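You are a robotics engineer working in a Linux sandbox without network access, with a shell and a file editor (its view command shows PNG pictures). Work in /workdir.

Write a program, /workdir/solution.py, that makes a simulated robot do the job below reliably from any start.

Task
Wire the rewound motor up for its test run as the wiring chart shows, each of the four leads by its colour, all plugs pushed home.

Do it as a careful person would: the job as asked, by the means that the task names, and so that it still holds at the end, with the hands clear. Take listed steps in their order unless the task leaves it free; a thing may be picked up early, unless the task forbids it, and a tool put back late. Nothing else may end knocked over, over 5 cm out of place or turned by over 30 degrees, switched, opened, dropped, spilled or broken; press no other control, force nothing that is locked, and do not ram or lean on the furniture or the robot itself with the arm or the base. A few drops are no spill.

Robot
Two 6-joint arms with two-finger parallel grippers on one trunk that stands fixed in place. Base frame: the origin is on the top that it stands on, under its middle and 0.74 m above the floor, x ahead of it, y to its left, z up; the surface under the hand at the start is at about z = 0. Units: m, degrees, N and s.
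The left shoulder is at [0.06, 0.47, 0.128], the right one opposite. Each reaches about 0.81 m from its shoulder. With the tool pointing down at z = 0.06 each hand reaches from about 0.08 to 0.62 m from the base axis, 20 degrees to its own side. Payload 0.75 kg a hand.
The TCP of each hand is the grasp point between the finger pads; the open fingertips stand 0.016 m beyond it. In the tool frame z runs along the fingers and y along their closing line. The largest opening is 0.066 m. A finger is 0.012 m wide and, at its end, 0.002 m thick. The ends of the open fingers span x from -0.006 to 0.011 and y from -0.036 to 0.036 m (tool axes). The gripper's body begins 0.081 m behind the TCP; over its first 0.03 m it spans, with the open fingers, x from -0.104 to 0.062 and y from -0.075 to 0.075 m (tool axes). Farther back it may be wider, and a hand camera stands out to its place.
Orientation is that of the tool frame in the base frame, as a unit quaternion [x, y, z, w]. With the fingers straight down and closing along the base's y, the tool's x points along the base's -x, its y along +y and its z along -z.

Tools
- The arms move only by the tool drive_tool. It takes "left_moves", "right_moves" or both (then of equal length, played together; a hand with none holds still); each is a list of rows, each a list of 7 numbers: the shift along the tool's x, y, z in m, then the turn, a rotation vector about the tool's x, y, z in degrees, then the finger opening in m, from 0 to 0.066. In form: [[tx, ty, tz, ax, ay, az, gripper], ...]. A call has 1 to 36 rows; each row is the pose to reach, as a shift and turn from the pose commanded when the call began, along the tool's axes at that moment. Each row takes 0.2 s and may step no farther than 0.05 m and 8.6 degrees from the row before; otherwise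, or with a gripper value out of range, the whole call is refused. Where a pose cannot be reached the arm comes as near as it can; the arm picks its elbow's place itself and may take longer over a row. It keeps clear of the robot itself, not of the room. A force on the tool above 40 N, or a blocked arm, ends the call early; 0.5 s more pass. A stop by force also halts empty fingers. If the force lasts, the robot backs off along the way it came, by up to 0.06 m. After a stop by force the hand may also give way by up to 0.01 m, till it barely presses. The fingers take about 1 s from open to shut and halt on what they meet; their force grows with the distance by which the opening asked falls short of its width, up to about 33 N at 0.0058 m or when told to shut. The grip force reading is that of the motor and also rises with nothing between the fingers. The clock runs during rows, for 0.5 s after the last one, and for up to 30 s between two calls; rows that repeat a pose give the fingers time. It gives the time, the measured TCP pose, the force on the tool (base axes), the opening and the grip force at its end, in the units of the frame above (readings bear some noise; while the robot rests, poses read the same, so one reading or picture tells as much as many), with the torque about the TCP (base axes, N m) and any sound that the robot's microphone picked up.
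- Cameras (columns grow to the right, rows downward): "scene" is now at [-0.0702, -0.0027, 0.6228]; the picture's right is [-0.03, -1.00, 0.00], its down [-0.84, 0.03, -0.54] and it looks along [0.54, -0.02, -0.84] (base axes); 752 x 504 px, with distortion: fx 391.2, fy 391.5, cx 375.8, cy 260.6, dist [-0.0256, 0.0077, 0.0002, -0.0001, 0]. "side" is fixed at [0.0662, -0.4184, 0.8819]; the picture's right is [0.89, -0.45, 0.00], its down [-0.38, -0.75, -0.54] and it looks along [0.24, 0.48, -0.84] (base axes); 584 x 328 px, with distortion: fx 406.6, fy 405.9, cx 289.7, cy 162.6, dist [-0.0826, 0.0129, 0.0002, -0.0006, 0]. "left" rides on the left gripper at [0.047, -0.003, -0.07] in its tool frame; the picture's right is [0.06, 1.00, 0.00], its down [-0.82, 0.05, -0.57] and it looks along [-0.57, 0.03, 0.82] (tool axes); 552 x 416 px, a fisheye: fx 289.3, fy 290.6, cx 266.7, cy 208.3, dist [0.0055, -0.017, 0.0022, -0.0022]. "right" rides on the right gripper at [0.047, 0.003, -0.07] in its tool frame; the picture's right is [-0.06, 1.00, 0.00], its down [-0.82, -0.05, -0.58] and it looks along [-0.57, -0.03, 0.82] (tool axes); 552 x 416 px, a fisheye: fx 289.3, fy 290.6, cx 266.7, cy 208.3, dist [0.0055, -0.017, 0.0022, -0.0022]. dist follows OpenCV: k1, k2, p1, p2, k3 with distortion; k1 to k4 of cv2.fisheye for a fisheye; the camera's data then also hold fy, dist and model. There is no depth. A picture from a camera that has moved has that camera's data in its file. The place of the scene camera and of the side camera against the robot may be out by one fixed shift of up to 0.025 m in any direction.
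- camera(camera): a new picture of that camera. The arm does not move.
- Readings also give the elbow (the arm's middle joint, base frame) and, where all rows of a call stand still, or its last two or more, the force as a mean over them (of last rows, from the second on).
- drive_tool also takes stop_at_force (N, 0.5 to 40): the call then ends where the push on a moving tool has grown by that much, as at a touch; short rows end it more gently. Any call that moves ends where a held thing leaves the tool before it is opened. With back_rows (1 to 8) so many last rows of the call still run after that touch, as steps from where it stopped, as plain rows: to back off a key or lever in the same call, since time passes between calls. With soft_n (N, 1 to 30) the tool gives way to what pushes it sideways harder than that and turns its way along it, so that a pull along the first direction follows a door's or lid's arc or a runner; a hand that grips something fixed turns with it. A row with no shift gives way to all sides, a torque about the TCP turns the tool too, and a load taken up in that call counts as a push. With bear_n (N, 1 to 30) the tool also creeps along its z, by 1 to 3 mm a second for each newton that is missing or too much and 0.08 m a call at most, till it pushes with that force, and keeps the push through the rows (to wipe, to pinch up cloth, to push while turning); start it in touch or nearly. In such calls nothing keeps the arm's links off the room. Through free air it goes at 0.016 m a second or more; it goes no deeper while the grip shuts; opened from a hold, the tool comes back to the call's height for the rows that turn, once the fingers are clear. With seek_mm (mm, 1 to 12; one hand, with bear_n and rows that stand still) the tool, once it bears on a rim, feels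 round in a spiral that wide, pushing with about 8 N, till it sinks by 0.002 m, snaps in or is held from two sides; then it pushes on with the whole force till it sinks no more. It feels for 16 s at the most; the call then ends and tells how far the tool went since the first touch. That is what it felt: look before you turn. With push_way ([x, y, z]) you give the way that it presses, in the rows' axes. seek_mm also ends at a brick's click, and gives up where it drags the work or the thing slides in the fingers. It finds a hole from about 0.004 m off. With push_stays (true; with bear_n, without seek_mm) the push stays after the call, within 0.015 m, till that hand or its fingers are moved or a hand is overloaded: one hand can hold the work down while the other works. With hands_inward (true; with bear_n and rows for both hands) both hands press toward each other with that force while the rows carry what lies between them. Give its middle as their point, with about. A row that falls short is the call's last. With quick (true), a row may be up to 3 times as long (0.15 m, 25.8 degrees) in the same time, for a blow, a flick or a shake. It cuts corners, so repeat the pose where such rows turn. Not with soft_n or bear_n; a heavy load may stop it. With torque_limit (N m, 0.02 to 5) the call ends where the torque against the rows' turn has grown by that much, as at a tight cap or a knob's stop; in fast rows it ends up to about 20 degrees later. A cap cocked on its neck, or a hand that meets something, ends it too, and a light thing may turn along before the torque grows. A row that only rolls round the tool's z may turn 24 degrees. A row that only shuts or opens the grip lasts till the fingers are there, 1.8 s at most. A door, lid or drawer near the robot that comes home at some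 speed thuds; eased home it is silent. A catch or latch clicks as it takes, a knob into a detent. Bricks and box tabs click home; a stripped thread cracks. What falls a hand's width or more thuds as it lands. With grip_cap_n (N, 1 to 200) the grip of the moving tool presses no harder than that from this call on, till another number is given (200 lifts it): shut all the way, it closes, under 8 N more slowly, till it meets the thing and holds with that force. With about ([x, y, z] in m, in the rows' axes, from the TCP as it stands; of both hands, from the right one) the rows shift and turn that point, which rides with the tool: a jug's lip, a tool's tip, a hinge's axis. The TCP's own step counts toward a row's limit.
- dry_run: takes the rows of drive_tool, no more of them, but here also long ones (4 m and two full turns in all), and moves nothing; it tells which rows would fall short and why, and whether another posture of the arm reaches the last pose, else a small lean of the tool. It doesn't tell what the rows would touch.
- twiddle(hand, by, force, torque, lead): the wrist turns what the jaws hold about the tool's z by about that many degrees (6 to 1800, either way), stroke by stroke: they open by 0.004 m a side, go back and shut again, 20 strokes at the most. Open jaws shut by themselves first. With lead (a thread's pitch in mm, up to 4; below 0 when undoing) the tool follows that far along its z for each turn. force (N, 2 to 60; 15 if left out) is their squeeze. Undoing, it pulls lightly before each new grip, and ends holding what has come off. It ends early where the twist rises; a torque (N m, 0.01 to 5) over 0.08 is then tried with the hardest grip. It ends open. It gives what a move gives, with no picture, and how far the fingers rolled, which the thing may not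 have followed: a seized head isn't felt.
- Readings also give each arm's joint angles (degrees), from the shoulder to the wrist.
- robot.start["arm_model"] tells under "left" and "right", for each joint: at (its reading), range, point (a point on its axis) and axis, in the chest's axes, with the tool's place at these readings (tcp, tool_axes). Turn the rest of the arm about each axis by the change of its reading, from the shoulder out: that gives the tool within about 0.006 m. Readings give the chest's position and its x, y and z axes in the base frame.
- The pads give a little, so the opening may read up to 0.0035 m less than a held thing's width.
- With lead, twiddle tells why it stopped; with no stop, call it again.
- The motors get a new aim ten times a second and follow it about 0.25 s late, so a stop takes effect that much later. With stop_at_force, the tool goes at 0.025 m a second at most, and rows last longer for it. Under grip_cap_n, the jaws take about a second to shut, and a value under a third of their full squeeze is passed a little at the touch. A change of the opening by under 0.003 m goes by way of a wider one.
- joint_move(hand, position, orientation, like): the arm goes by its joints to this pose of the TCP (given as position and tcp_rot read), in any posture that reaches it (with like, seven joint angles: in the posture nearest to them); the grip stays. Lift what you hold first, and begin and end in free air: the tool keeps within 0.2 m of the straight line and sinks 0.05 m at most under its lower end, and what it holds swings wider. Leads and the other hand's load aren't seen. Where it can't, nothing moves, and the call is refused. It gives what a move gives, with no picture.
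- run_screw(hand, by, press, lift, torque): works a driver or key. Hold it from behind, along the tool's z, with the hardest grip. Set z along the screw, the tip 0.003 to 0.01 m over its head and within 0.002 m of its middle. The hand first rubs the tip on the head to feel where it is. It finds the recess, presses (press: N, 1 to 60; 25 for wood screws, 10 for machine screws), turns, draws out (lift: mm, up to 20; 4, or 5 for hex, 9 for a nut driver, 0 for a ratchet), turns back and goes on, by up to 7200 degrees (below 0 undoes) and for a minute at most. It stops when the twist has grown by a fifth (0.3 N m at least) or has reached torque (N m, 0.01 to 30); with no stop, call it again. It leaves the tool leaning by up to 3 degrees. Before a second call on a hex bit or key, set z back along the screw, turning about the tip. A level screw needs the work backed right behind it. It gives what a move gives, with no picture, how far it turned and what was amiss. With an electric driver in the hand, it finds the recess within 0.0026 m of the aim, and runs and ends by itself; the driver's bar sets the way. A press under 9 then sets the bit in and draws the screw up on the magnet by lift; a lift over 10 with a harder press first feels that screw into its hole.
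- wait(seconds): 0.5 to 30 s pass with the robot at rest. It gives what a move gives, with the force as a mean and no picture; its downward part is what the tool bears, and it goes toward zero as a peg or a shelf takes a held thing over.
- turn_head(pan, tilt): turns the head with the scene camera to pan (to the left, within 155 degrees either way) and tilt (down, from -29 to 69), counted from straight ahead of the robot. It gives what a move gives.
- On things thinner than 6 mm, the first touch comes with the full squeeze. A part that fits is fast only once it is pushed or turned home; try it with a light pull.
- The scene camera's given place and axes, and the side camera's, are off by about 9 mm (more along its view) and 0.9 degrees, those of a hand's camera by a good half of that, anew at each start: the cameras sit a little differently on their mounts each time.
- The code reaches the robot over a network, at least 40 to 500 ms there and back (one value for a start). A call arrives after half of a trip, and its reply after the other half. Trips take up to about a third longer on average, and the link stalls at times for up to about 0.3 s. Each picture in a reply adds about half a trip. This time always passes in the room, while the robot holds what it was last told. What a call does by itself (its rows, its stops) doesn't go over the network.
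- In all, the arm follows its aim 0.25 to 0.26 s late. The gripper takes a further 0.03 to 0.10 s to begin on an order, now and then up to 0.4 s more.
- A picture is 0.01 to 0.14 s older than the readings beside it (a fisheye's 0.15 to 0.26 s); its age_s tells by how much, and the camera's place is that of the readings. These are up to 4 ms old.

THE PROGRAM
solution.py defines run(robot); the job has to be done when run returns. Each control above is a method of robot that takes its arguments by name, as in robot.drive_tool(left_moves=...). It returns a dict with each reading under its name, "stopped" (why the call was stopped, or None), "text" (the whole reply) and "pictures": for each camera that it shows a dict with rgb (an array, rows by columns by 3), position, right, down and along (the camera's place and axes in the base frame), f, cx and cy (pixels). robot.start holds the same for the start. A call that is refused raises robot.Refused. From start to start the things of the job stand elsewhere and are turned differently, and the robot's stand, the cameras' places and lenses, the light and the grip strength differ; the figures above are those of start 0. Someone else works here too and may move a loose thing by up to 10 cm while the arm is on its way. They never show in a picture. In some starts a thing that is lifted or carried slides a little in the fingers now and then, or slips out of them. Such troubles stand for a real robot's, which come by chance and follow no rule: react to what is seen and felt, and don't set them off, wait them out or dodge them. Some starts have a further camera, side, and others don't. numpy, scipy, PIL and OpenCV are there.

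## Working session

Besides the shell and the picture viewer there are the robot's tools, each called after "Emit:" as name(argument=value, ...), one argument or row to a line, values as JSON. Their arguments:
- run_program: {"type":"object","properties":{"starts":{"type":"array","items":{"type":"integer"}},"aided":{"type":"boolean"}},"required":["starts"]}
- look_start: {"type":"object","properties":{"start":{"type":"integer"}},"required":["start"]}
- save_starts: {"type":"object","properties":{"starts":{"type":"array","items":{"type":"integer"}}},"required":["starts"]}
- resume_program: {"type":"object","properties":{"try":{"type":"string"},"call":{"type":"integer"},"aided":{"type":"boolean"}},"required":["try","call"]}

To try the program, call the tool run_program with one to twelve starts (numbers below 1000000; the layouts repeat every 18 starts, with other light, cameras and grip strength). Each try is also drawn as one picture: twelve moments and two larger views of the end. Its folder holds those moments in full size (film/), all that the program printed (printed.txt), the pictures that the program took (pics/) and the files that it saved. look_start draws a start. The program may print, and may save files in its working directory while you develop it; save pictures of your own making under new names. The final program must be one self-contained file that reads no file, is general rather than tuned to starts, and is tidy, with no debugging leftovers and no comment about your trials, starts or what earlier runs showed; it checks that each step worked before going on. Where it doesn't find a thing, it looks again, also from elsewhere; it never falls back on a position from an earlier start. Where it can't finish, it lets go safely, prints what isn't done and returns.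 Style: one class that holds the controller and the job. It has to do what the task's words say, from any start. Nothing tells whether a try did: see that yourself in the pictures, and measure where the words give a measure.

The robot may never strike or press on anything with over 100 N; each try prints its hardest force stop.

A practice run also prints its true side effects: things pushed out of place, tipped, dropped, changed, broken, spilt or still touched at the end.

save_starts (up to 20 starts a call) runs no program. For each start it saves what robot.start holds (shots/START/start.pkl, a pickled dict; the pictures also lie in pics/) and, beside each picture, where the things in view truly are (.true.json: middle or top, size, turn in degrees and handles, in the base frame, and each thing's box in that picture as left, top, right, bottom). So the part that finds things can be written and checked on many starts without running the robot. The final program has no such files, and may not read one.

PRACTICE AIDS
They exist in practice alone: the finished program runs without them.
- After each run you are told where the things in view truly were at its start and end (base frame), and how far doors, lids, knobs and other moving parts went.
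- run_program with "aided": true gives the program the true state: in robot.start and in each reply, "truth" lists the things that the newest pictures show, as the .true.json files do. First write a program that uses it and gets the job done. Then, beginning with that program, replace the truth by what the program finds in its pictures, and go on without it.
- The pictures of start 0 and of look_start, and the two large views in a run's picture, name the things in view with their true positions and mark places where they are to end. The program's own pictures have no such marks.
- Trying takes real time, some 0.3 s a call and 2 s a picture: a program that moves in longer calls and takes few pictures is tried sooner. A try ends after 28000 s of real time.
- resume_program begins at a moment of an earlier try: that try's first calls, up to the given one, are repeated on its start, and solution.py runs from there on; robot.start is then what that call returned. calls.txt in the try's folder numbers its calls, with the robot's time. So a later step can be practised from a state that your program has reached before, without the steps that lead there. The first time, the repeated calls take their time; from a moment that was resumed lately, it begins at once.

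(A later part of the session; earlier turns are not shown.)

Emit:
run_program(
  starts=[100,101,102,103,104,105,106,107,108,109,110,111],
  aided=false,
)

```text
start 100: the program ran to its end; ended at 574 s after 442 calls; force stops 0; side effects: none; picture: runs/025_start100/film.png
truly, at the start (base frame, m): red test lead middle [0.362, 0.214, 0.003]; red test plug middle [0.262, 0.236, 0.006], turned -103.0 degrees; red test plug middle [0.253, 0.196, 0.006], turned -103.0 degrees; black test lead middle [0.276, 0.281, 0.003]; black test plug middle [0.181, 0.333, 0.006], turned -108.0 degrees; black test plug middle [0.168, 0.293, 0.006], turned -108.0 degrees; yellow test lead middle [0.363, -0.439, 0.003]; yellow test plug middle [0.264, -0.393, 0.006], turned -104.0 degrees; yellow test plug middle [0.254, -0.434, 0.006], turned -104.0 degrees; blue test lead middle [0.465, -0.326, 0.003]; blue test plug middle [0.368, -0.278, 0.006], turned -105.0 degrees; blue test plug middle [0.357, -0.319, 0.006], turned -105.0 degrees; wiring chart middle [0.619, -0.02, 0.133], turned -90.0 degrees
truly, at the end (base frame, m): red test lead middle [0.277, 0.109, 0.076]; red test plug middle [0.285, 0.161, 0.052], turned -89.0 degrees; red test plug middle [0.272, -0.002, 0.052], turned -75.0 degrees; black test lead middle [0.306, 0.074, 0.142]; black test plug middle [0.272, 0.034, 0.052], turned -160.0 degrees; black test plug middle [0.285, 0.119, 0.052], turned -96.0 degrees; yellow test lead middle [0.306, -0.097, 0.135]; yellow test plug middle [0.283, -0.159, 0.052], turned -76.0 degrees; yellow test plug middle [0.272, -0.038, 0.052], turned -23.0 degrees; blue test lead middle [0.302, -0.136, 0.134]; blue test plug middle [0.283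, -0.201, 0.052], turned -79.0 degrees; blue test plug middle [0.272, -0.074, 0.052], turned -29.0 degrees; knurled lock nut middle [0.315, 0.53, 0.007], turned -90.0 degrees; black shaft collar middle [0.315, 0.6, 0.01], turned -90.0 degrees; insulator peg board middle [0.23, 0.608, 0.012], turned -90.0 degrees; slot insulator middle [0.231, 0.642, 0.028], turned 0.0 degrees
All four leads are wired as the chart shows, and all plugs are home.

start 101: the program ran to its end; ended at 537 s after 437 calls; force stops 0; side effects: none; picture: runs/025_start101/film.png
truly, at the start (base frame, m): red test lead middle [0.232, 0.129, 0.003]; red test plug middle [0.166, 0.1, 0.006], turned -101.0 degrees; red test plug middle [0.158, 0.059, 0.006], turned -101.0 degrees; black test lead middle [0.283, 0.3, 0.003]; black test plug middle [0.176, 0.287, 0.006], turned -72.0 degrees; black test plug middle [0.188, 0.247, 0.006], turned -72.0 degrees; yellow test lead middle [0.484, -0.398, 0.003]; yellow test plug middle [0.376, -0.391, 0.006], turned -82.0 degrees; yellow test plug middle [0.382, -0.433, 0.006], turned -82.0 degrees; blue test lead middle [0.237, -0.334, 0.003]; blue test plug middle [0.147, -0.274, 0.006], turned -112.0 degrees; blue test plug middle [0.131, -0.313, 0.006], turned -112.0 degrees; wiring chart middle [0.611, 0.046, 0.133], turned -88.0 degrees; slot insulator middle [0.231, 0.456, 0.028], turned 0.0 degrees; knurled lock nut middle [0.315, 0.48, 0.007], turned -90.0 degrees
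truly, at the end (base frame, m): red test lead middle [0.264, 0.054, 0.067]; red test plug middle [0.285, 0.111, 0.052], turned -94.0 degrees; red test plug middle [0.272, -0.052, 0.052], turned -79.0 degrees; black test lead middle [0.307, 0.024, 0.142]; black test plug middle [0.272, -0.016, 0.052], turned -175.0 degrees; black test plug middle [0.285, 0.069, 0.052], turned -100.0 degrees; yellow test lead middle [0.308, -0.147, 0.134]; yellow test plug middle [0.283, -0.209, 0.052], turned -78.0 degrees; yellow test plug middle [0.272, -0.088, 0.052], turned -21.0 degrees; blue test lead middle [0.302, -0.188, 0.135]; blue test plug middle [0.283, -0.251, 0.052], turned -81.0 degrees; blue test plug middle [0.272, -0.124, 0.052], turned -15.0 degrees; slot insulator middle [0.231, 0.456, 0.028], turned 0.0 degrees; slot insulator middle [0.231, 0.49, 0.028], turned 0.0 degrees; knurled lock nut middle [0.315, 0.48, 0.007], turned -90.0 degrees; slot insulator middle [0.231, 0.524, 0.028], turned 0.0 degrees
All four leads are wired as the chart shows, and all plugs are home.

start 102: the program ran to its end; ended at 523 s after 384 calls; force stops 0; side effects: none; picture: runs/025_start102/film.png
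truly, at the start (base frame, m): red test lead middle [0.348, 0.335, 0.003]; red test plug middle [0.24, 0.308, 0.006], turned -54.0 degrees; red test plug middle [0.265, 0.274, 0.006], turned -54.0 degrees; black test lead middle [0.409, 0.401, 0.003]; black test plug middle [0.302, 0.415, 0.006], turned -86.0 degrees; black test plug middle [0.305, 0.373, 0.006], turned -86.0 degrees; yellow test lead middle [0.273, -0.313, 0.003]; yellow test plug middle [0.17, -0.281, 0.006], turned -96.0 degrees; yellow test plug middle [0.165, -0.322, 0.006], turned -96.0 degrees; blue test lead middle [0.384, -0.271, 0.003]; blue test plug middle [0.288, -0.221, 0.006], turned -106.0 degrees; blue test plug middle [0.276, -0.261, 0.006], turned -106.0 degrees; wiring chart middle [0.604, -0.042, 0.133], turned -92.0 degrees
truly, at the end (base frame, m): red test lead middle [0.317, 0.121, 0.094]; red test plug middle [0.285, 0.211, 0.052], turned -93.0 degrees; red test plug middle [0.272, 0.048, 0.052], turned -34.0 degrees; black test lead middle [0.311, 0.122, 0.139]; black test plug middle [0.272, 0.084, 0.052], turned -145.0 degrees; black test plug middle [0.285, 0.169, 0.052], turned -96.0 degrees; yellow test lead middle [0.31, -0.047, 0.133]; yellow test plug middle [0.283, -0.109, 0.052], turned -83.0 degrees; yellow test plug middle [0.272, 0.012, 0.052], turned -15.0 degrees; blue test lead middle [0.313, -0.084, 0.117]; blue test plug middle [0.272, -0.024, 0.052], turned -156.0 degrees; blue test plug middle [0.283, -0.151, 0.052], turned -82.0 degrees; slot insulator middle [0.231, 0.556, 0.028], turned 0.0 degrees; slot insulator middle [0.231, 0.59, 0.028], turned 0.0 degrees; knurled lock nut middle [0.315, 0.58, 0.007], turned -90.0 degrees; slot insulator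 middle [0.231, 0.624, 0.028], turned 0.0 degrees
All four leads are wired as the chart shows, and all plugs are home.

start 103: the program ran to its end; ended at 661 s after 461 calls; force stops 0; side effects: none; picture: runs/025_start103/film.png
truly, at the start (base frame, m): red test lead middle [0.218, 0.265, 0.003]; red test plug middle [0.11, 0.265, 0.006], turned -80.0 degrees; red test plug middle [0.117, 0.224, 0.006], turned -74.0 degrees; black test lead middle [0.283, 0.353, 0.003]; black test plug middle [0.176, 0.364, 0.006], turned -85.0 degrees; black test plug middle [0.179, 0.323, 0.006], turned -85.0 degrees; yellow test lead middle [0.287, -0.385, 0.003]; yellow test plug middle [0.205, -0.314, 0.006], turned -120.0 degrees; yellow test plug middle [0.184, -0.35, 0.006], turned -120.0 degrees; blue test lead middle [0.319, -0.226, 0.003]; blue test plug middle [0.211, -0.22, 0.006], turned -82.0 degrees; blue test plug middle [0.217, -0.262, 0.006], turned -82.0 degrees; wiring chart middle [0.565, -0.007, 0.133], turned -91.0 degrees
truly, at the end (base frame, m): red test lead middle [0.261, 0.126, 0.117]; red test plug middle [0.222, 0.048, 0.052], turned -163.0 degrees; red test plug middle [0.235, 0.211, 0.052], turned -90.0 degrees; black test lead middle [0.259, 0.122, 0.14]; black test plug middle [0.222, 0.084, 0.052], turned -149.0 degrees; black test plug middle [0.235, 0.169, 0.052], turned -98.0 degrees; yellow test lead middle [0.257, -0.046, 0.133]; yellow test plug middle [0.233, -0.109, 0.052], turned -86.0 degrees; yellow test plug middle [0.222, 0.012, 0.052], turned -11.0 degrees; blue test lead middle [0.265, -0.084, 0.118]; blue test plug middle [0.222, -0.024, 0.052], turned -160.0 degrees; blue test plug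 middle [0.233, -0.151, 0.052], turned -81.0 degrees; slot insulator middle [0.181, 0.556, 0.028], turned 0.0 degrees; knurled lock nut middle [0.265, 0.58, 0.007], turned -90.0 degrees; slot insulator middle [0.181, 0.59, 0.028], turned 0.0 degrees; slot insulator middle [0.181, 0.624, 0.028], turned 0.0 degrees
All four leads are wired as the chart shows, and all plugs are home.

start 104: the program ran to its end; ended at 615 s after 372 calls; force stops 0; side effects: none; picture: runs/025_start104/film.png
truly, at the start (base frame, m): red test lead middle [0.275, 0.345, 0.003]; red test plug middle [0.168, 0.324, 0.006], turned -65.0 degrees; red test plug middle [0.186, 0.286, 0.006], turned -65.0 degrees; black test lead middle [0.389, 0.45, 0.003]; black test plug middle [0.283, 0.427, 0.006], turned -67.0 degrees; black test plug middle [0.3, 0.389, 0.006], turned -67.0 degrees; yellow test lead middle [0.351, -0.3, 0.003]; yellow test plug middle [0.242, -0.291, 0.006], turned -84.0 degrees; yellow test plug middle [0.247, -0.333, 0.006], turned -84.0 degrees; blue test lead middle [0.244, -0.187, 0.003]; blue test plug middle [0.172, -0.125, 0.006], turned -67.0 degrees; blue test plug middle [0.189, -0.163, 0.006], turned -67.0 degrees; wiring chart middle [0.61, 0.025, 0.133], turned -89.0 degrees
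truly, at the end (base frame, m): red test lead middle [0.313, 0.127, 0.117]; red test plug middle [0.272, 0.048, 0.052], turned -162.0 degrees; red test plug middle [0.285, 0.211, 0.052], turned -100.0 degrees; black test lead middle [0.312, 0.123, 0.139]; black test plug middle [0.272, 0.084, 0.052], turned -145.0 degrees; black test plug middle [0.285, 0.169, 0.052], turned -97.0 degrees; yellow test lead middle [0.307, -0.047, 0.135]; yellow test plug middle [0.283, -0.109, 0.052], turned -80.0 degrees; yellow test plug middle [0.272, 0.012, 0.052], turned -17.0 degrees; blue test lead middle [0.257, -0.113, 0.054]; blue test plug middle [0.283, -0.151, 0.052], turned -79.0 degrees; blue test plug middle [0.272, -0.024, 0.052], turned -101.0 degrees; slot insulator middle [0.231, 0.556, 0.028], turned 0.0 degrees; slot insulator middle [0.231, 0.59, 0.028], turned 0.0 degrees; knurled lock nut middle [0.315, 0.58, 0.007], turned -90.0 degrees; slot insulator middle [0.231, 0.624, 0.028], turned 0.0 degrees
All four leads are wired as the chart shows, and all plugs are home.

start 105: the program ran to its end; ended at 472 s after 347 calls; force stops 0; side effects: none; picture: runs/025_start105/film.png
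truly, at the start (base frame, m): red test lead middle [0.273, 0.302, 0.003]; red test plug middle [0.166, 0.286, 0.006], turned -70.0 degrees; red test plug middle [0.18, 0.247, 0.006], turned -70.0 degrees; black test lead middle [0.459, 0.366, 0.003]; black test plug middle [0.351, 0.378, 0.006], turned -85.0 degrees; black test plug middle [0.356, 0.34, 0.006], turned -88.0 degrees; yellow test lead middle [0.448, -0.253, 0.003]; yellow test plug middle [0.35, -0.298, 0.006], turned -54.0 degrees; yellow test plug middle [0.374, -0.332, 0.006], turned -54.0 degrees; blue test lead middle [0.237, -0.215, 0.003]; blue test plug middle [0.139, -0.17, 0.006], turned -103.0 degrees; blue test plug middle [0.129, -0.211, 0.006], turned -103.0 degrees; wiring chart middle [0.608, 0.016, 0.133], turned -90.0 degrees
truly, at the end (base frame, m): red test lead middle [0.311, 0.126, 0.119]; red test plug middle [0.272, 0.048, 0.052], turned -159.0 degrees; red test plug middle [0.285, 0.211, 0.052], turned -97.0 degrees; black test lead middle [0.309, 0.122, 0.14]; black test plug middle [0.272, 0.084, 0.052], turned -144.0 degrees; black test plug middle [0.285, 0.169, 0.052], turned -87.0 degrees; yellow test lead middle [0.322, -0.043, 0.117]; yellow test plug middle [0.283, -0.109, 0.052], turned -77.0 degrees; yellow test plug middle [0.272, 0.012, 0.052], turned -4.0 degrees; blue test lead middle [0.301, -0.087, 0.135]; blue test plug middle [0.283, -0.151, 0.052], turned -81.0 degrees; blue test plug middle [0.272, -0.024, 0.052], turned -11.0 degrees; knurled lock nut middle [0.315, 0.58, 0.007], turned -90.0 degrees; insulator peg board middle [0.23, 0.658, 0.012], turned -90.0 degrees
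All four leads are wired as the chart shows, and all plugs are home.

start 106: the program ran to its end; ended at 460 s after 361 calls; force stops 0; side effects: none; picture: runs/025_start106/film.png
truly, at the start (base frame, m): red test lead middle [0.239, 0.313, 0.003]; red test plug middle [0.139, 0.269, 0.006], turned -55.0 degrees; red test plug middle [0.163, 0.235, 0.006], turned -55.0 degrees; black test lead middle [0.311, 0.425, 0.003]; black test plug middle [0.202, 0.425, 0.006], turned -79.0 degrees; black test plug middle [0.21, 0.384, 0.006], turned -79.0 degrees; yellow test lead middle [0.385, -0.289, 0.003]; yellow test plug middle [0.276, -0.293, 0.006], turned -77.0 degrees; yellow test plug middle [0.286, -0.334, 0.006], turned -77.0 degrees; blue test lead middle [0.187, -0.241, 0.003]; blue test plug middle [0.112, -0.164, 0.006], turned -125.0 degrees; blue test plug middle [0.088, -0.198, 0.006], turned -125.0 degrees; wiring chart middle [0.561, -0.003, 0.133], turned -91.0 degrees
truly, at the end (base frame, m): red test lead middle [0.261, 0.128, 0.102]; red test plug middle [0.235, 0.211, 0.052], turned -89.0 degrees; red test plug middle [0.222, 0.048, 0.052], turned -45.0 degrees; black test lead middle [0.26, 0.123, 0.14]; black test plug middle [0.222, 0.084, 0.052], turned -152.0 degrees; black test plug middle [0.235, 0.169, 0.052], turned -101.0 degrees; yellow test lead middle [0.271, -0.045, 0.119]; yellow test plug middle [0.233, -0.109, 0.052], turned -85.0 degrees; yellow test plug middle [0.222, 0.012, 0.052], turned -5.0 degrees; blue test lead middle [0.251, -0.088, 0.136]; blue test plug middle [0.233, -0.151, 0.052], turned -84.0 degrees; blue test plug middle [0.222, -0.024, 0.052], turned -8.0 degrees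; slot insulator middle [0.181, 0.556, 0.028], turned 0.0 degrees; slot insulator middle [0.181, 0.59, 0.028], turned 0.0 degrees; slot insulator middle [0.181, 0.624, 0.028], turned 0.0 degrees; black shaft collar middle [0.265, 0.65, 0.01], turned -90.0 degrees
All four leads are wired as the chart shows, and all plugs are home.

start 107: the program ran to its end; ended at 550 s after 360 calls; force stops 0; side effects: none; picture: runs/025_start107/film.png
truly, at the start (base frame, m): red test lead middle [0.307, 0.279, 0.003]; red test plug middle [0.201, 0.299, 0.006], turned -90.0 degrees; red test plug middle [0.201, 0.257, 0.006], turned -90.0 degrees; black test lead middle [0.435, 0.387, 0.003]; black test plug middle [0.331, 0.42, 0.006], turned -96.0 degrees; black test plug middle [0.327, 0.378, 0.006], turned -96.0 degrees; yellow test lead middle [0.325, -0.296, 0.003]; yellow test plug middle [0.221, -0.326, 0.006], turned -63.0 degrees; yellow test plug middle [0.24, -0.363, 0.006], turned -63.0 degrees; blue test lead middle [0.356, -0.203, 0.016]; blue test plug middle [0.253, -0.236, 0.006], turned -51.0 degrees; blue test plug middle [0.279, -0.268, 0.006], turned -51.0 degrees; wiring chart middle [0.613, -0.088, 0.133], turned -91.0 degrees; slot insulator middle [0.231, 0.556, 0.028], turned 0.0 degrees
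truly, at the end (base frame, m): red test lead middle [0.309, 0.126, 0.12]; red test plug middle [0.272, 0.048, 0.052], turned -162.0 degrees; red test plug middle [0.285, 0.211, 0.052], turned -94.0 degrees; black test lead middle [0.311, 0.122, 0.139]; black test plug middle [0.272, 0.084, 0.052], turned -144.0 degrees; black test plug middle [0.285, 0.169, 0.052], turned -100.0 degrees; yellow test lead middle [0.308, -0.047, 0.135]; yellow test plug middle [0.283, -0.109, 0.052], turned -79.0 degrees; yellow test plug middle [0.272, 0.012, 0.052], turned -27.0 degrees; blue test lead middle [0.311, -0.087, 0.116]; blue test plug middle [0.272, -0.024, 0.052], turned -141.0 degrees; blue test plug middle [0.283, -0.151, 0.052], turned -86.0 degrees; slot insulator middle [0.231, 0.556, 0.028], turned 0.0 degrees; slot insulator middle [0.231, 0.59, 0.028], turned 0.0 degrees; knurled lock nut middle [0.315, 0.58, 0.007], turned -90.0 degrees; slot insulator middle [0.231, 0.624, 0.028], turned 0.0 degrees
All four leads are wired as the chart shows, and all plugs are home.

start 108: the program ran to its end; ended at 585 s after 442 calls; force stops 0; side effects: none; picture: runs/025_start108/film.png
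truly, at the start (base frame, m): red test lead middle [0.355, 0.259, 0.003]; red test plug middle [0.259, 0.293, 0.006], turned -110.0 degrees; red test plug middle [0.244, 0.254, 0.006], turned -110.0 degrees; black test lead middle [0.369, 0.363, 0.003]; black test plug middle [0.269, 0.403, 0.006], turned -101.0 degrees; black test plug middle [0.261, 0.362, 0.006], turned -101.0 degrees; yellow test lead middle [0.385, -0.3, 0.003]; yellow test plug middle [0.277, -0.304, 0.006], turned -77.0 degrees; yellow test plug middle [0.287, -0.345, 0.006], turned -77.0 degrees; blue test lead middle [0.241, -0.175, 0.004]; blue test plug middle [0.169, -0.114, 0.006], turned -66.0 degrees; blue test plug middle [0.186, -0.152, 0.006], turned -66.0 degrees; wiring chart middle [0.613, 0.024, 0.133], turned -92.0 degrees
truly, at the end (base frame, m): red test lead middle [0.289, 0.158, 0.073]; red test plug middle [0.285, 0.211, 0.052], turned -89.0 degrees; red test plug middle [0.272, 0.048, 0.052], turned -21.0 degrees; black test lead middle [0.308, 0.123, 0.141]; black test plug middle [0.272, 0.084, 0.052], turned -151.0 degrees; black test plug middle [0.285, 0.169, 0.052], turned -95.0 degrees; yellow test lead middle [0.312, -0.052, 0.136]; yellow test plug middle [0.283, -0.109, 0.052], turned -86.0 degrees; yellow test plug middle [0.272, 0.012, 0.052], turned -4.0 degrees; blue test lead middle [0.26, -0.107, 0.055]; blue test plug middle [0.283, -0.151, 0.052], turned -84.0 degrees; blue test plug middle [0.272, -0.024, 0.052], turned -67.0 degrees; slot insulator middle [0.231, 0.556, 0.028], turned 0.0 degrees; slot insulator middle [0.231, 0.59, 0.028], turned 0.0 degrees; knurled lock nut middle [0.315, 0.58, 0.007], turned -90.0 degrees; slot insulator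 middle [0.231, 0.624, 0.028], turned 0.0 degrees
All four leads are wired as the chart shows, and all plugs are home.

start 109: the program ran to its end; ended at 514 s after 394 calls; force stops 0; side effects: none; picture: runs/025_start109/film.png
truly, at the start (base frame, m): red test lead middle [0.409, 0.214, 0.003]; red test plug middle [0.317, 0.272, 0.006], turned -111.0 degrees; red test plug middle [0.302, 0.233, 0.006], turned -111.0 degrees; black test lead middle [0.285, 0.269, 0.003]; black test plug middle [0.22, 0.246, 0.006], turned -105.0 degrees; black test plug middle [0.209, 0.206, 0.006], turned -105.0 degrees; yellow test lead middle [0.36, -0.39, 0.003]; yellow test plug middle [0.26, -0.35, 0.006], turned -101.0 degrees; yellow test plug middle [0.252, -0.391, 0.006], turned -101.0 degrees; blue test lead middle [0.257, -0.297, 0.003]; blue test plug middle [0.161, -0.246, 0.006], turned -107.0 degrees; blue test plug middle [0.149, -0.287, 0.006], turned -107.0 degrees; wiring chart middle [0.613, 0.004, 0.133], turned -90.0 degrees
truly, at the end (base frame, m): red test lead middle [0.31, 0.075, 0.108]; red test plug middle [0.285, 0.161, 0.052], turned -95.0 degrees; red test plug middle [0.272, -0.002, 0.052], turned -4.0 degrees; black test lead middle [0.232, 0.102, 0.083]; black test plug middle [0.285, 0.119, 0.052], turned -96.0 degrees; black test plug middle [0.272, 0.034, 0.052], turned 34.0 degrees; yellow test lead middle [0.307, -0.098, 0.135]; yellow test plug middle [0.283, -0.159, 0.052], turned -80.0 degrees; yellow test plug middle [0.272, -0.038, 0.052], turned -23.0 degrees; blue test lead middle [0.301, -0.138, 0.136]; blue test plug middle [0.283, -0.201, 0.052], turned -82.0 degrees; blue test plug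 middle [0.272, -0.074, 0.052], turned -19.0 degrees
All four leads are wired as the chart shows, and all plugs are home.

start 110: the program ran to its end; ended at 624 s after 491 calls; force stops 0; side effects: none; picture: runs/025_start110/film.png
truly, at the start (base frame, m): red test lead middle [0.229, 0.306, 0.006]; red test plug middle [0.13, 0.261, 0.006], turned -56.0 degrees; red test plug middle [0.154, 0.227, 0.006], turned -56.0 degrees; black test lead middle [0.336, 0.262, 0.003]; black test plug middle [0.239, 0.296, 0.006], turned -111.0 degrees; black test plug middle [0.225, 0.257, 0.006], turned -111.0 degrees; yellow test lead middle [0.371, -0.295, 0.003]; yellow test plug middle [0.263, -0.297, 0.006], turned -78.0 degrees; yellow test plug middle [0.271, -0.338, 0.006], turned -78.0 degrees; blue test lead middle [0.202, -0.086, 0.008]; blue test plug middle [0.122, -0.14, 0.006], turned -55.0 degrees; blue test plug middle [0.146, -0.174, 0.006], turned -55.0 degrees; wiring chart middle [0.609, -0.007, 0.133], turned -89.0 degrees
truly, at the end (base frame, m): red test lead middle [0.306, 0.125, 0.124]; red test plug middle [0.272, 0.048, 0.052], turned -162.0 degrees; red test plug middle [0.285, 0.211, 0.052], turned -102.0 degrees; black test lead middle [0.313, 0.132, 0.137]; black test plug middle [0.285, 0.169, 0.052], turned -100.0 degrees; black test plug middle [0.272, 0.084, 0.052], turned -118.0 degrees; yellow test lead middle [0.295, -0.049, 0.14]; yellow test plug middle [0.283, -0.109, 0.052], turned -84.0 degrees; yellow test plug middle [0.272, 0.012, 0.052], turned -11.0 degrees; blue test lead middle [0.309, -0.076, 0.112]; blue test plug middle [0.283, -0.151, 0.052], turned -79.0 degrees; blue test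 plug middle [0.272, -0.024, 0.052], turned 35.0 degrees; slot insulator middle [0.231, 0.556, 0.028], turned 0.0 degrees; slot insulator middle [0.231, 0.59, 0.028], turned 0.0 degrees; knurled lock nut middle [0.315, 0.58, 0.007], turned -90.0 degrees; slot insulator middle [0.231, 0.624, 0.028], turned 0.0 degrees
All four leads are wired as the chart shows, and all plugs are home.

start 111: the program ran to its end; ended at 601 s after 431 calls; force stops 0; side effects: none; picture: runs/025_start111/film.png
truly, at the start (base frame, m): red test lead middle [0.47, 0.285, 0.003]; red test plug middle [0.361, 0.294, 0.006], turned -83.0 degrees; red test plug middle [0.366, 0.252, 0.006], turned -83.0 degrees; black test lead middle [0.384, 0.354, 0.003]; black test plug middle [0.29, 0.407, 0.006], turned -108.0 degrees; black test plug middle [0.277, 0.368, 0.006], turned -108.0 degrees; yellow test lead middle [0.243, -0.226, 0.003]; yellow test plug middle [0.135, -0.214, 0.006], turned -55.0 degrees; yellow test plug middle [0.159, -0.249, 0.006], turned -55.0 degrees; blue test lead middle [0.211, -0.144, 0.003]; blue test plug middle [0.131, -0.091, 0.006], turned -68.0 degrees; blue test plug middle [0.146, -0.13, 0.006], turned -68.0 degrees; wiring chart middle [0.612, -0.001, 0.133], turned -92.0 degrees
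truly, at the end (base frame, m): red test lead middle [0.283, 0.159, 0.071]; red test plug middle [0.285, 0.211, 0.052], turned -89.0 degrees; red test plug middle [0.272, 0.048, 0.052], turned 28.0 degrees; black test lead middle [0.312, 0.123, 0.139]; black test plug middle [0.272, 0.084, 0.052], turned -151.0 degrees; black test plug middle [0.285, 0.169, 0.052], turned -97.0 degrees; yellow test lead middle [0.321, -0.034, 0.105]; yellow test plug middle [0.283, -0.109, 0.052], turned -81.0 degrees; yellow test plug middle [0.272, 0.012, 0.052], turned -30.0 degrees; blue test lead middle [0.265, -0.122, 0.078]; blue test plug middle [0.272, -0.024, 0.052], turned -109.0 degrees; blue test plug middle [0.283, -0.151, 0.052], turned -84.0 degrees; slot insulator middle [0.231, 0.556, 0.028], turned 0.0 degrees; slot insulator middle [0.231, 0.59, 0.028], turned 0.0 degrees; knurled lock nut middle [0.315, 0.58, 0.007], turned -90.0 degrees; slot insulator middle [0.231, 0.624, 0.028], turned 0.0 degrees
All four leads are wired as the chart shows, and all plugs are home.
```

View /workdir/runs/025_start109/film.png

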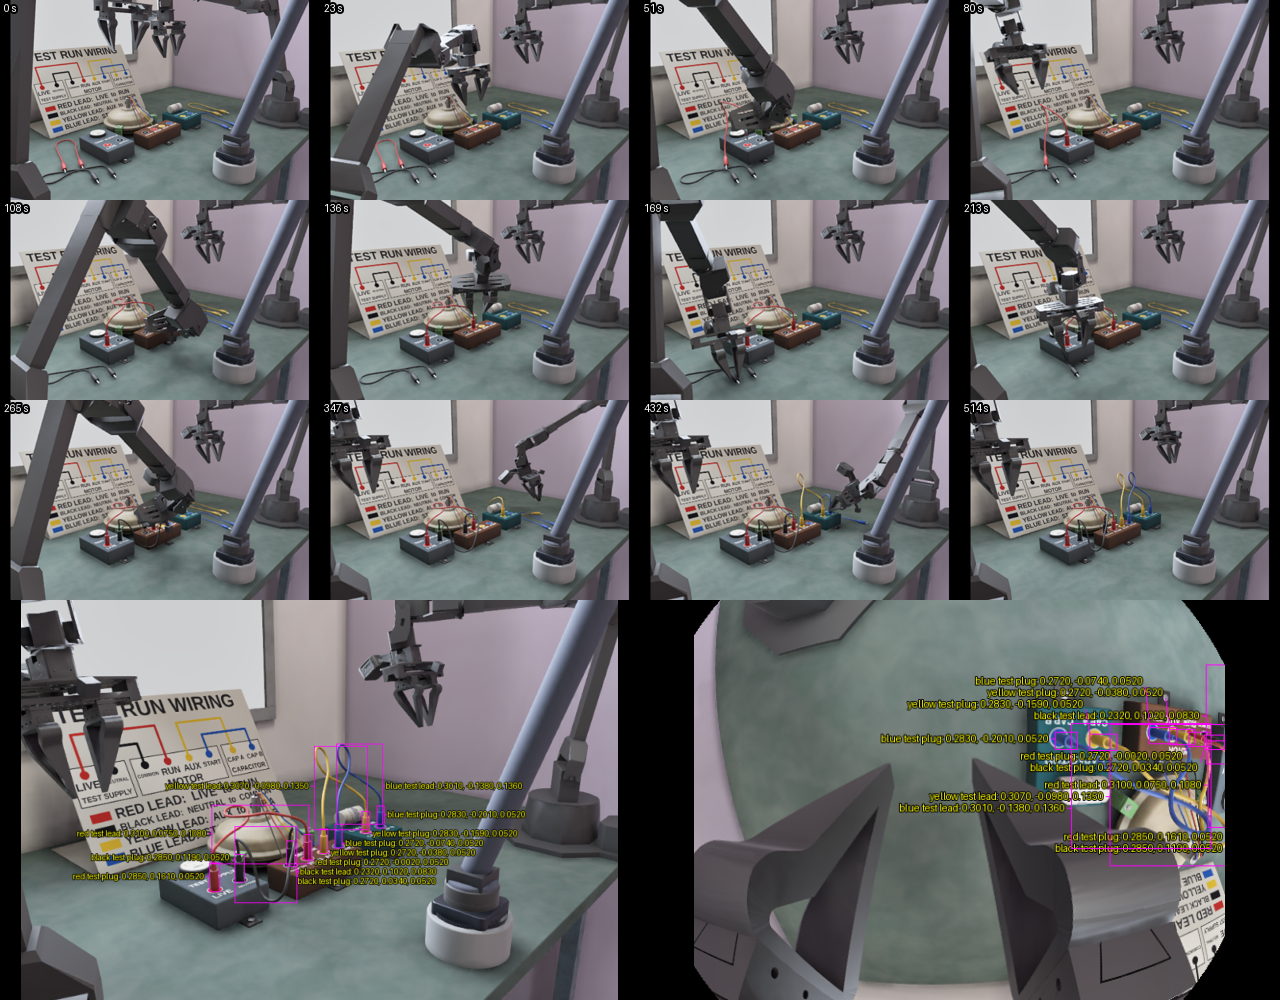

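```bash
cd /workdir; cp solution.py /tmp/solution_025.py; ls runs/025_start109 runs/025_start109/film; head -c 1500 runs/025_start109/calls.txt; echo; cat runs/025_start109/printed.txt | tail -5
```

```text
runs/025_start109:
calls.txt
film
film.png
pics
printed.txt
solution.py

runs/025_start109/film:
00_0s.png
01_23s.png
02_51s.png
03_80s.png
04_108s.png
05_136s.png
06_169s.png
07_213s.png
08_265s.png
09_347s.png
10_432s.png
11_514s.png
1 1.6 s drive_tool
2 3.5 s drive_tool
3 3.6 s camera
4 3.7 s camera
5 5.7 s drive_tool
6 5.8 s camera
7 6.5 s camera
8 11.1 s drive_tool
9 11.2 s camera
10 11.6 s camera
11 15.2 s drive_tool
12 15.3 s camera
13 15.8 s camera
14 18.4 s drive_tool
15 20.6 s drive_tool
16 20.7 s camera
17 23.3 s drive_tool
18 23.4 s camera
19 24.6 s drive_tool
20 28.3 s drive_tool
21 28.4 s camera
22 31.2 s drive_tool
23 31.3 s camera
24 32.7 s drive_tool
25 32.8 s camera
26 33.9 s drive_tool
27 35.1 s drive_tool
28 36.2 s drive_tool
29 37.0 s drive_tool
30 38.0 s drive_tool
31 39.5 s drive_tool
32 39.6 s camera
33 45.6 s drive_tool
34 48.7 s drive_tool
35 48.8 s camera
36 50.8 s drive_tool
37 50.9 s camera
38 52.2 s drive_tool
39 53.2 s drive_tool
40 54.2 s drive_tool
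41 55.3 s drive_tool
42 56.3 s drive_tool
43 57.4 s drive_tool
44 58.4 s drive_tool
45 59.4 s drive_tool
46 60.5 s drive_tool
47 61.5 s drive_tool
48 62.5 s drive_tool
49 63.6 s drive_tool
50 64.6 s drive_tool
51 65.7 s drive_tool
52 66.7 s drive_tool
53 67.8 s drive_tool
54 68.8 s drive_tool
55 69.9 s drive_tool
56 70.9 s drive_tool
57 72.6 s drive_tool
58 74.2 s drive_tool
59 74.3 s camera
60 80.1 s drive_tool
61 80.2 s camera
62 83.9 s drive_tool
63 84.0 s camera
64 85.9 s drive_tool
65 86.0 s camera
66 87.6 s drive_tool
67 88.6 s drive_tool
68 89.5 s drive_tool
69 90.3 s drive_tool
70 91.3 s drive_tool
71 92.3 s drive_tool
72 93.2 s drive_tool
73 94.2 s drive_tool
74 95.7 s drive_tool
75 95.8 s camera
76 101.8 s drive_tool
77 
All four leads are wired as the chart shows, and all plugs are home.
```

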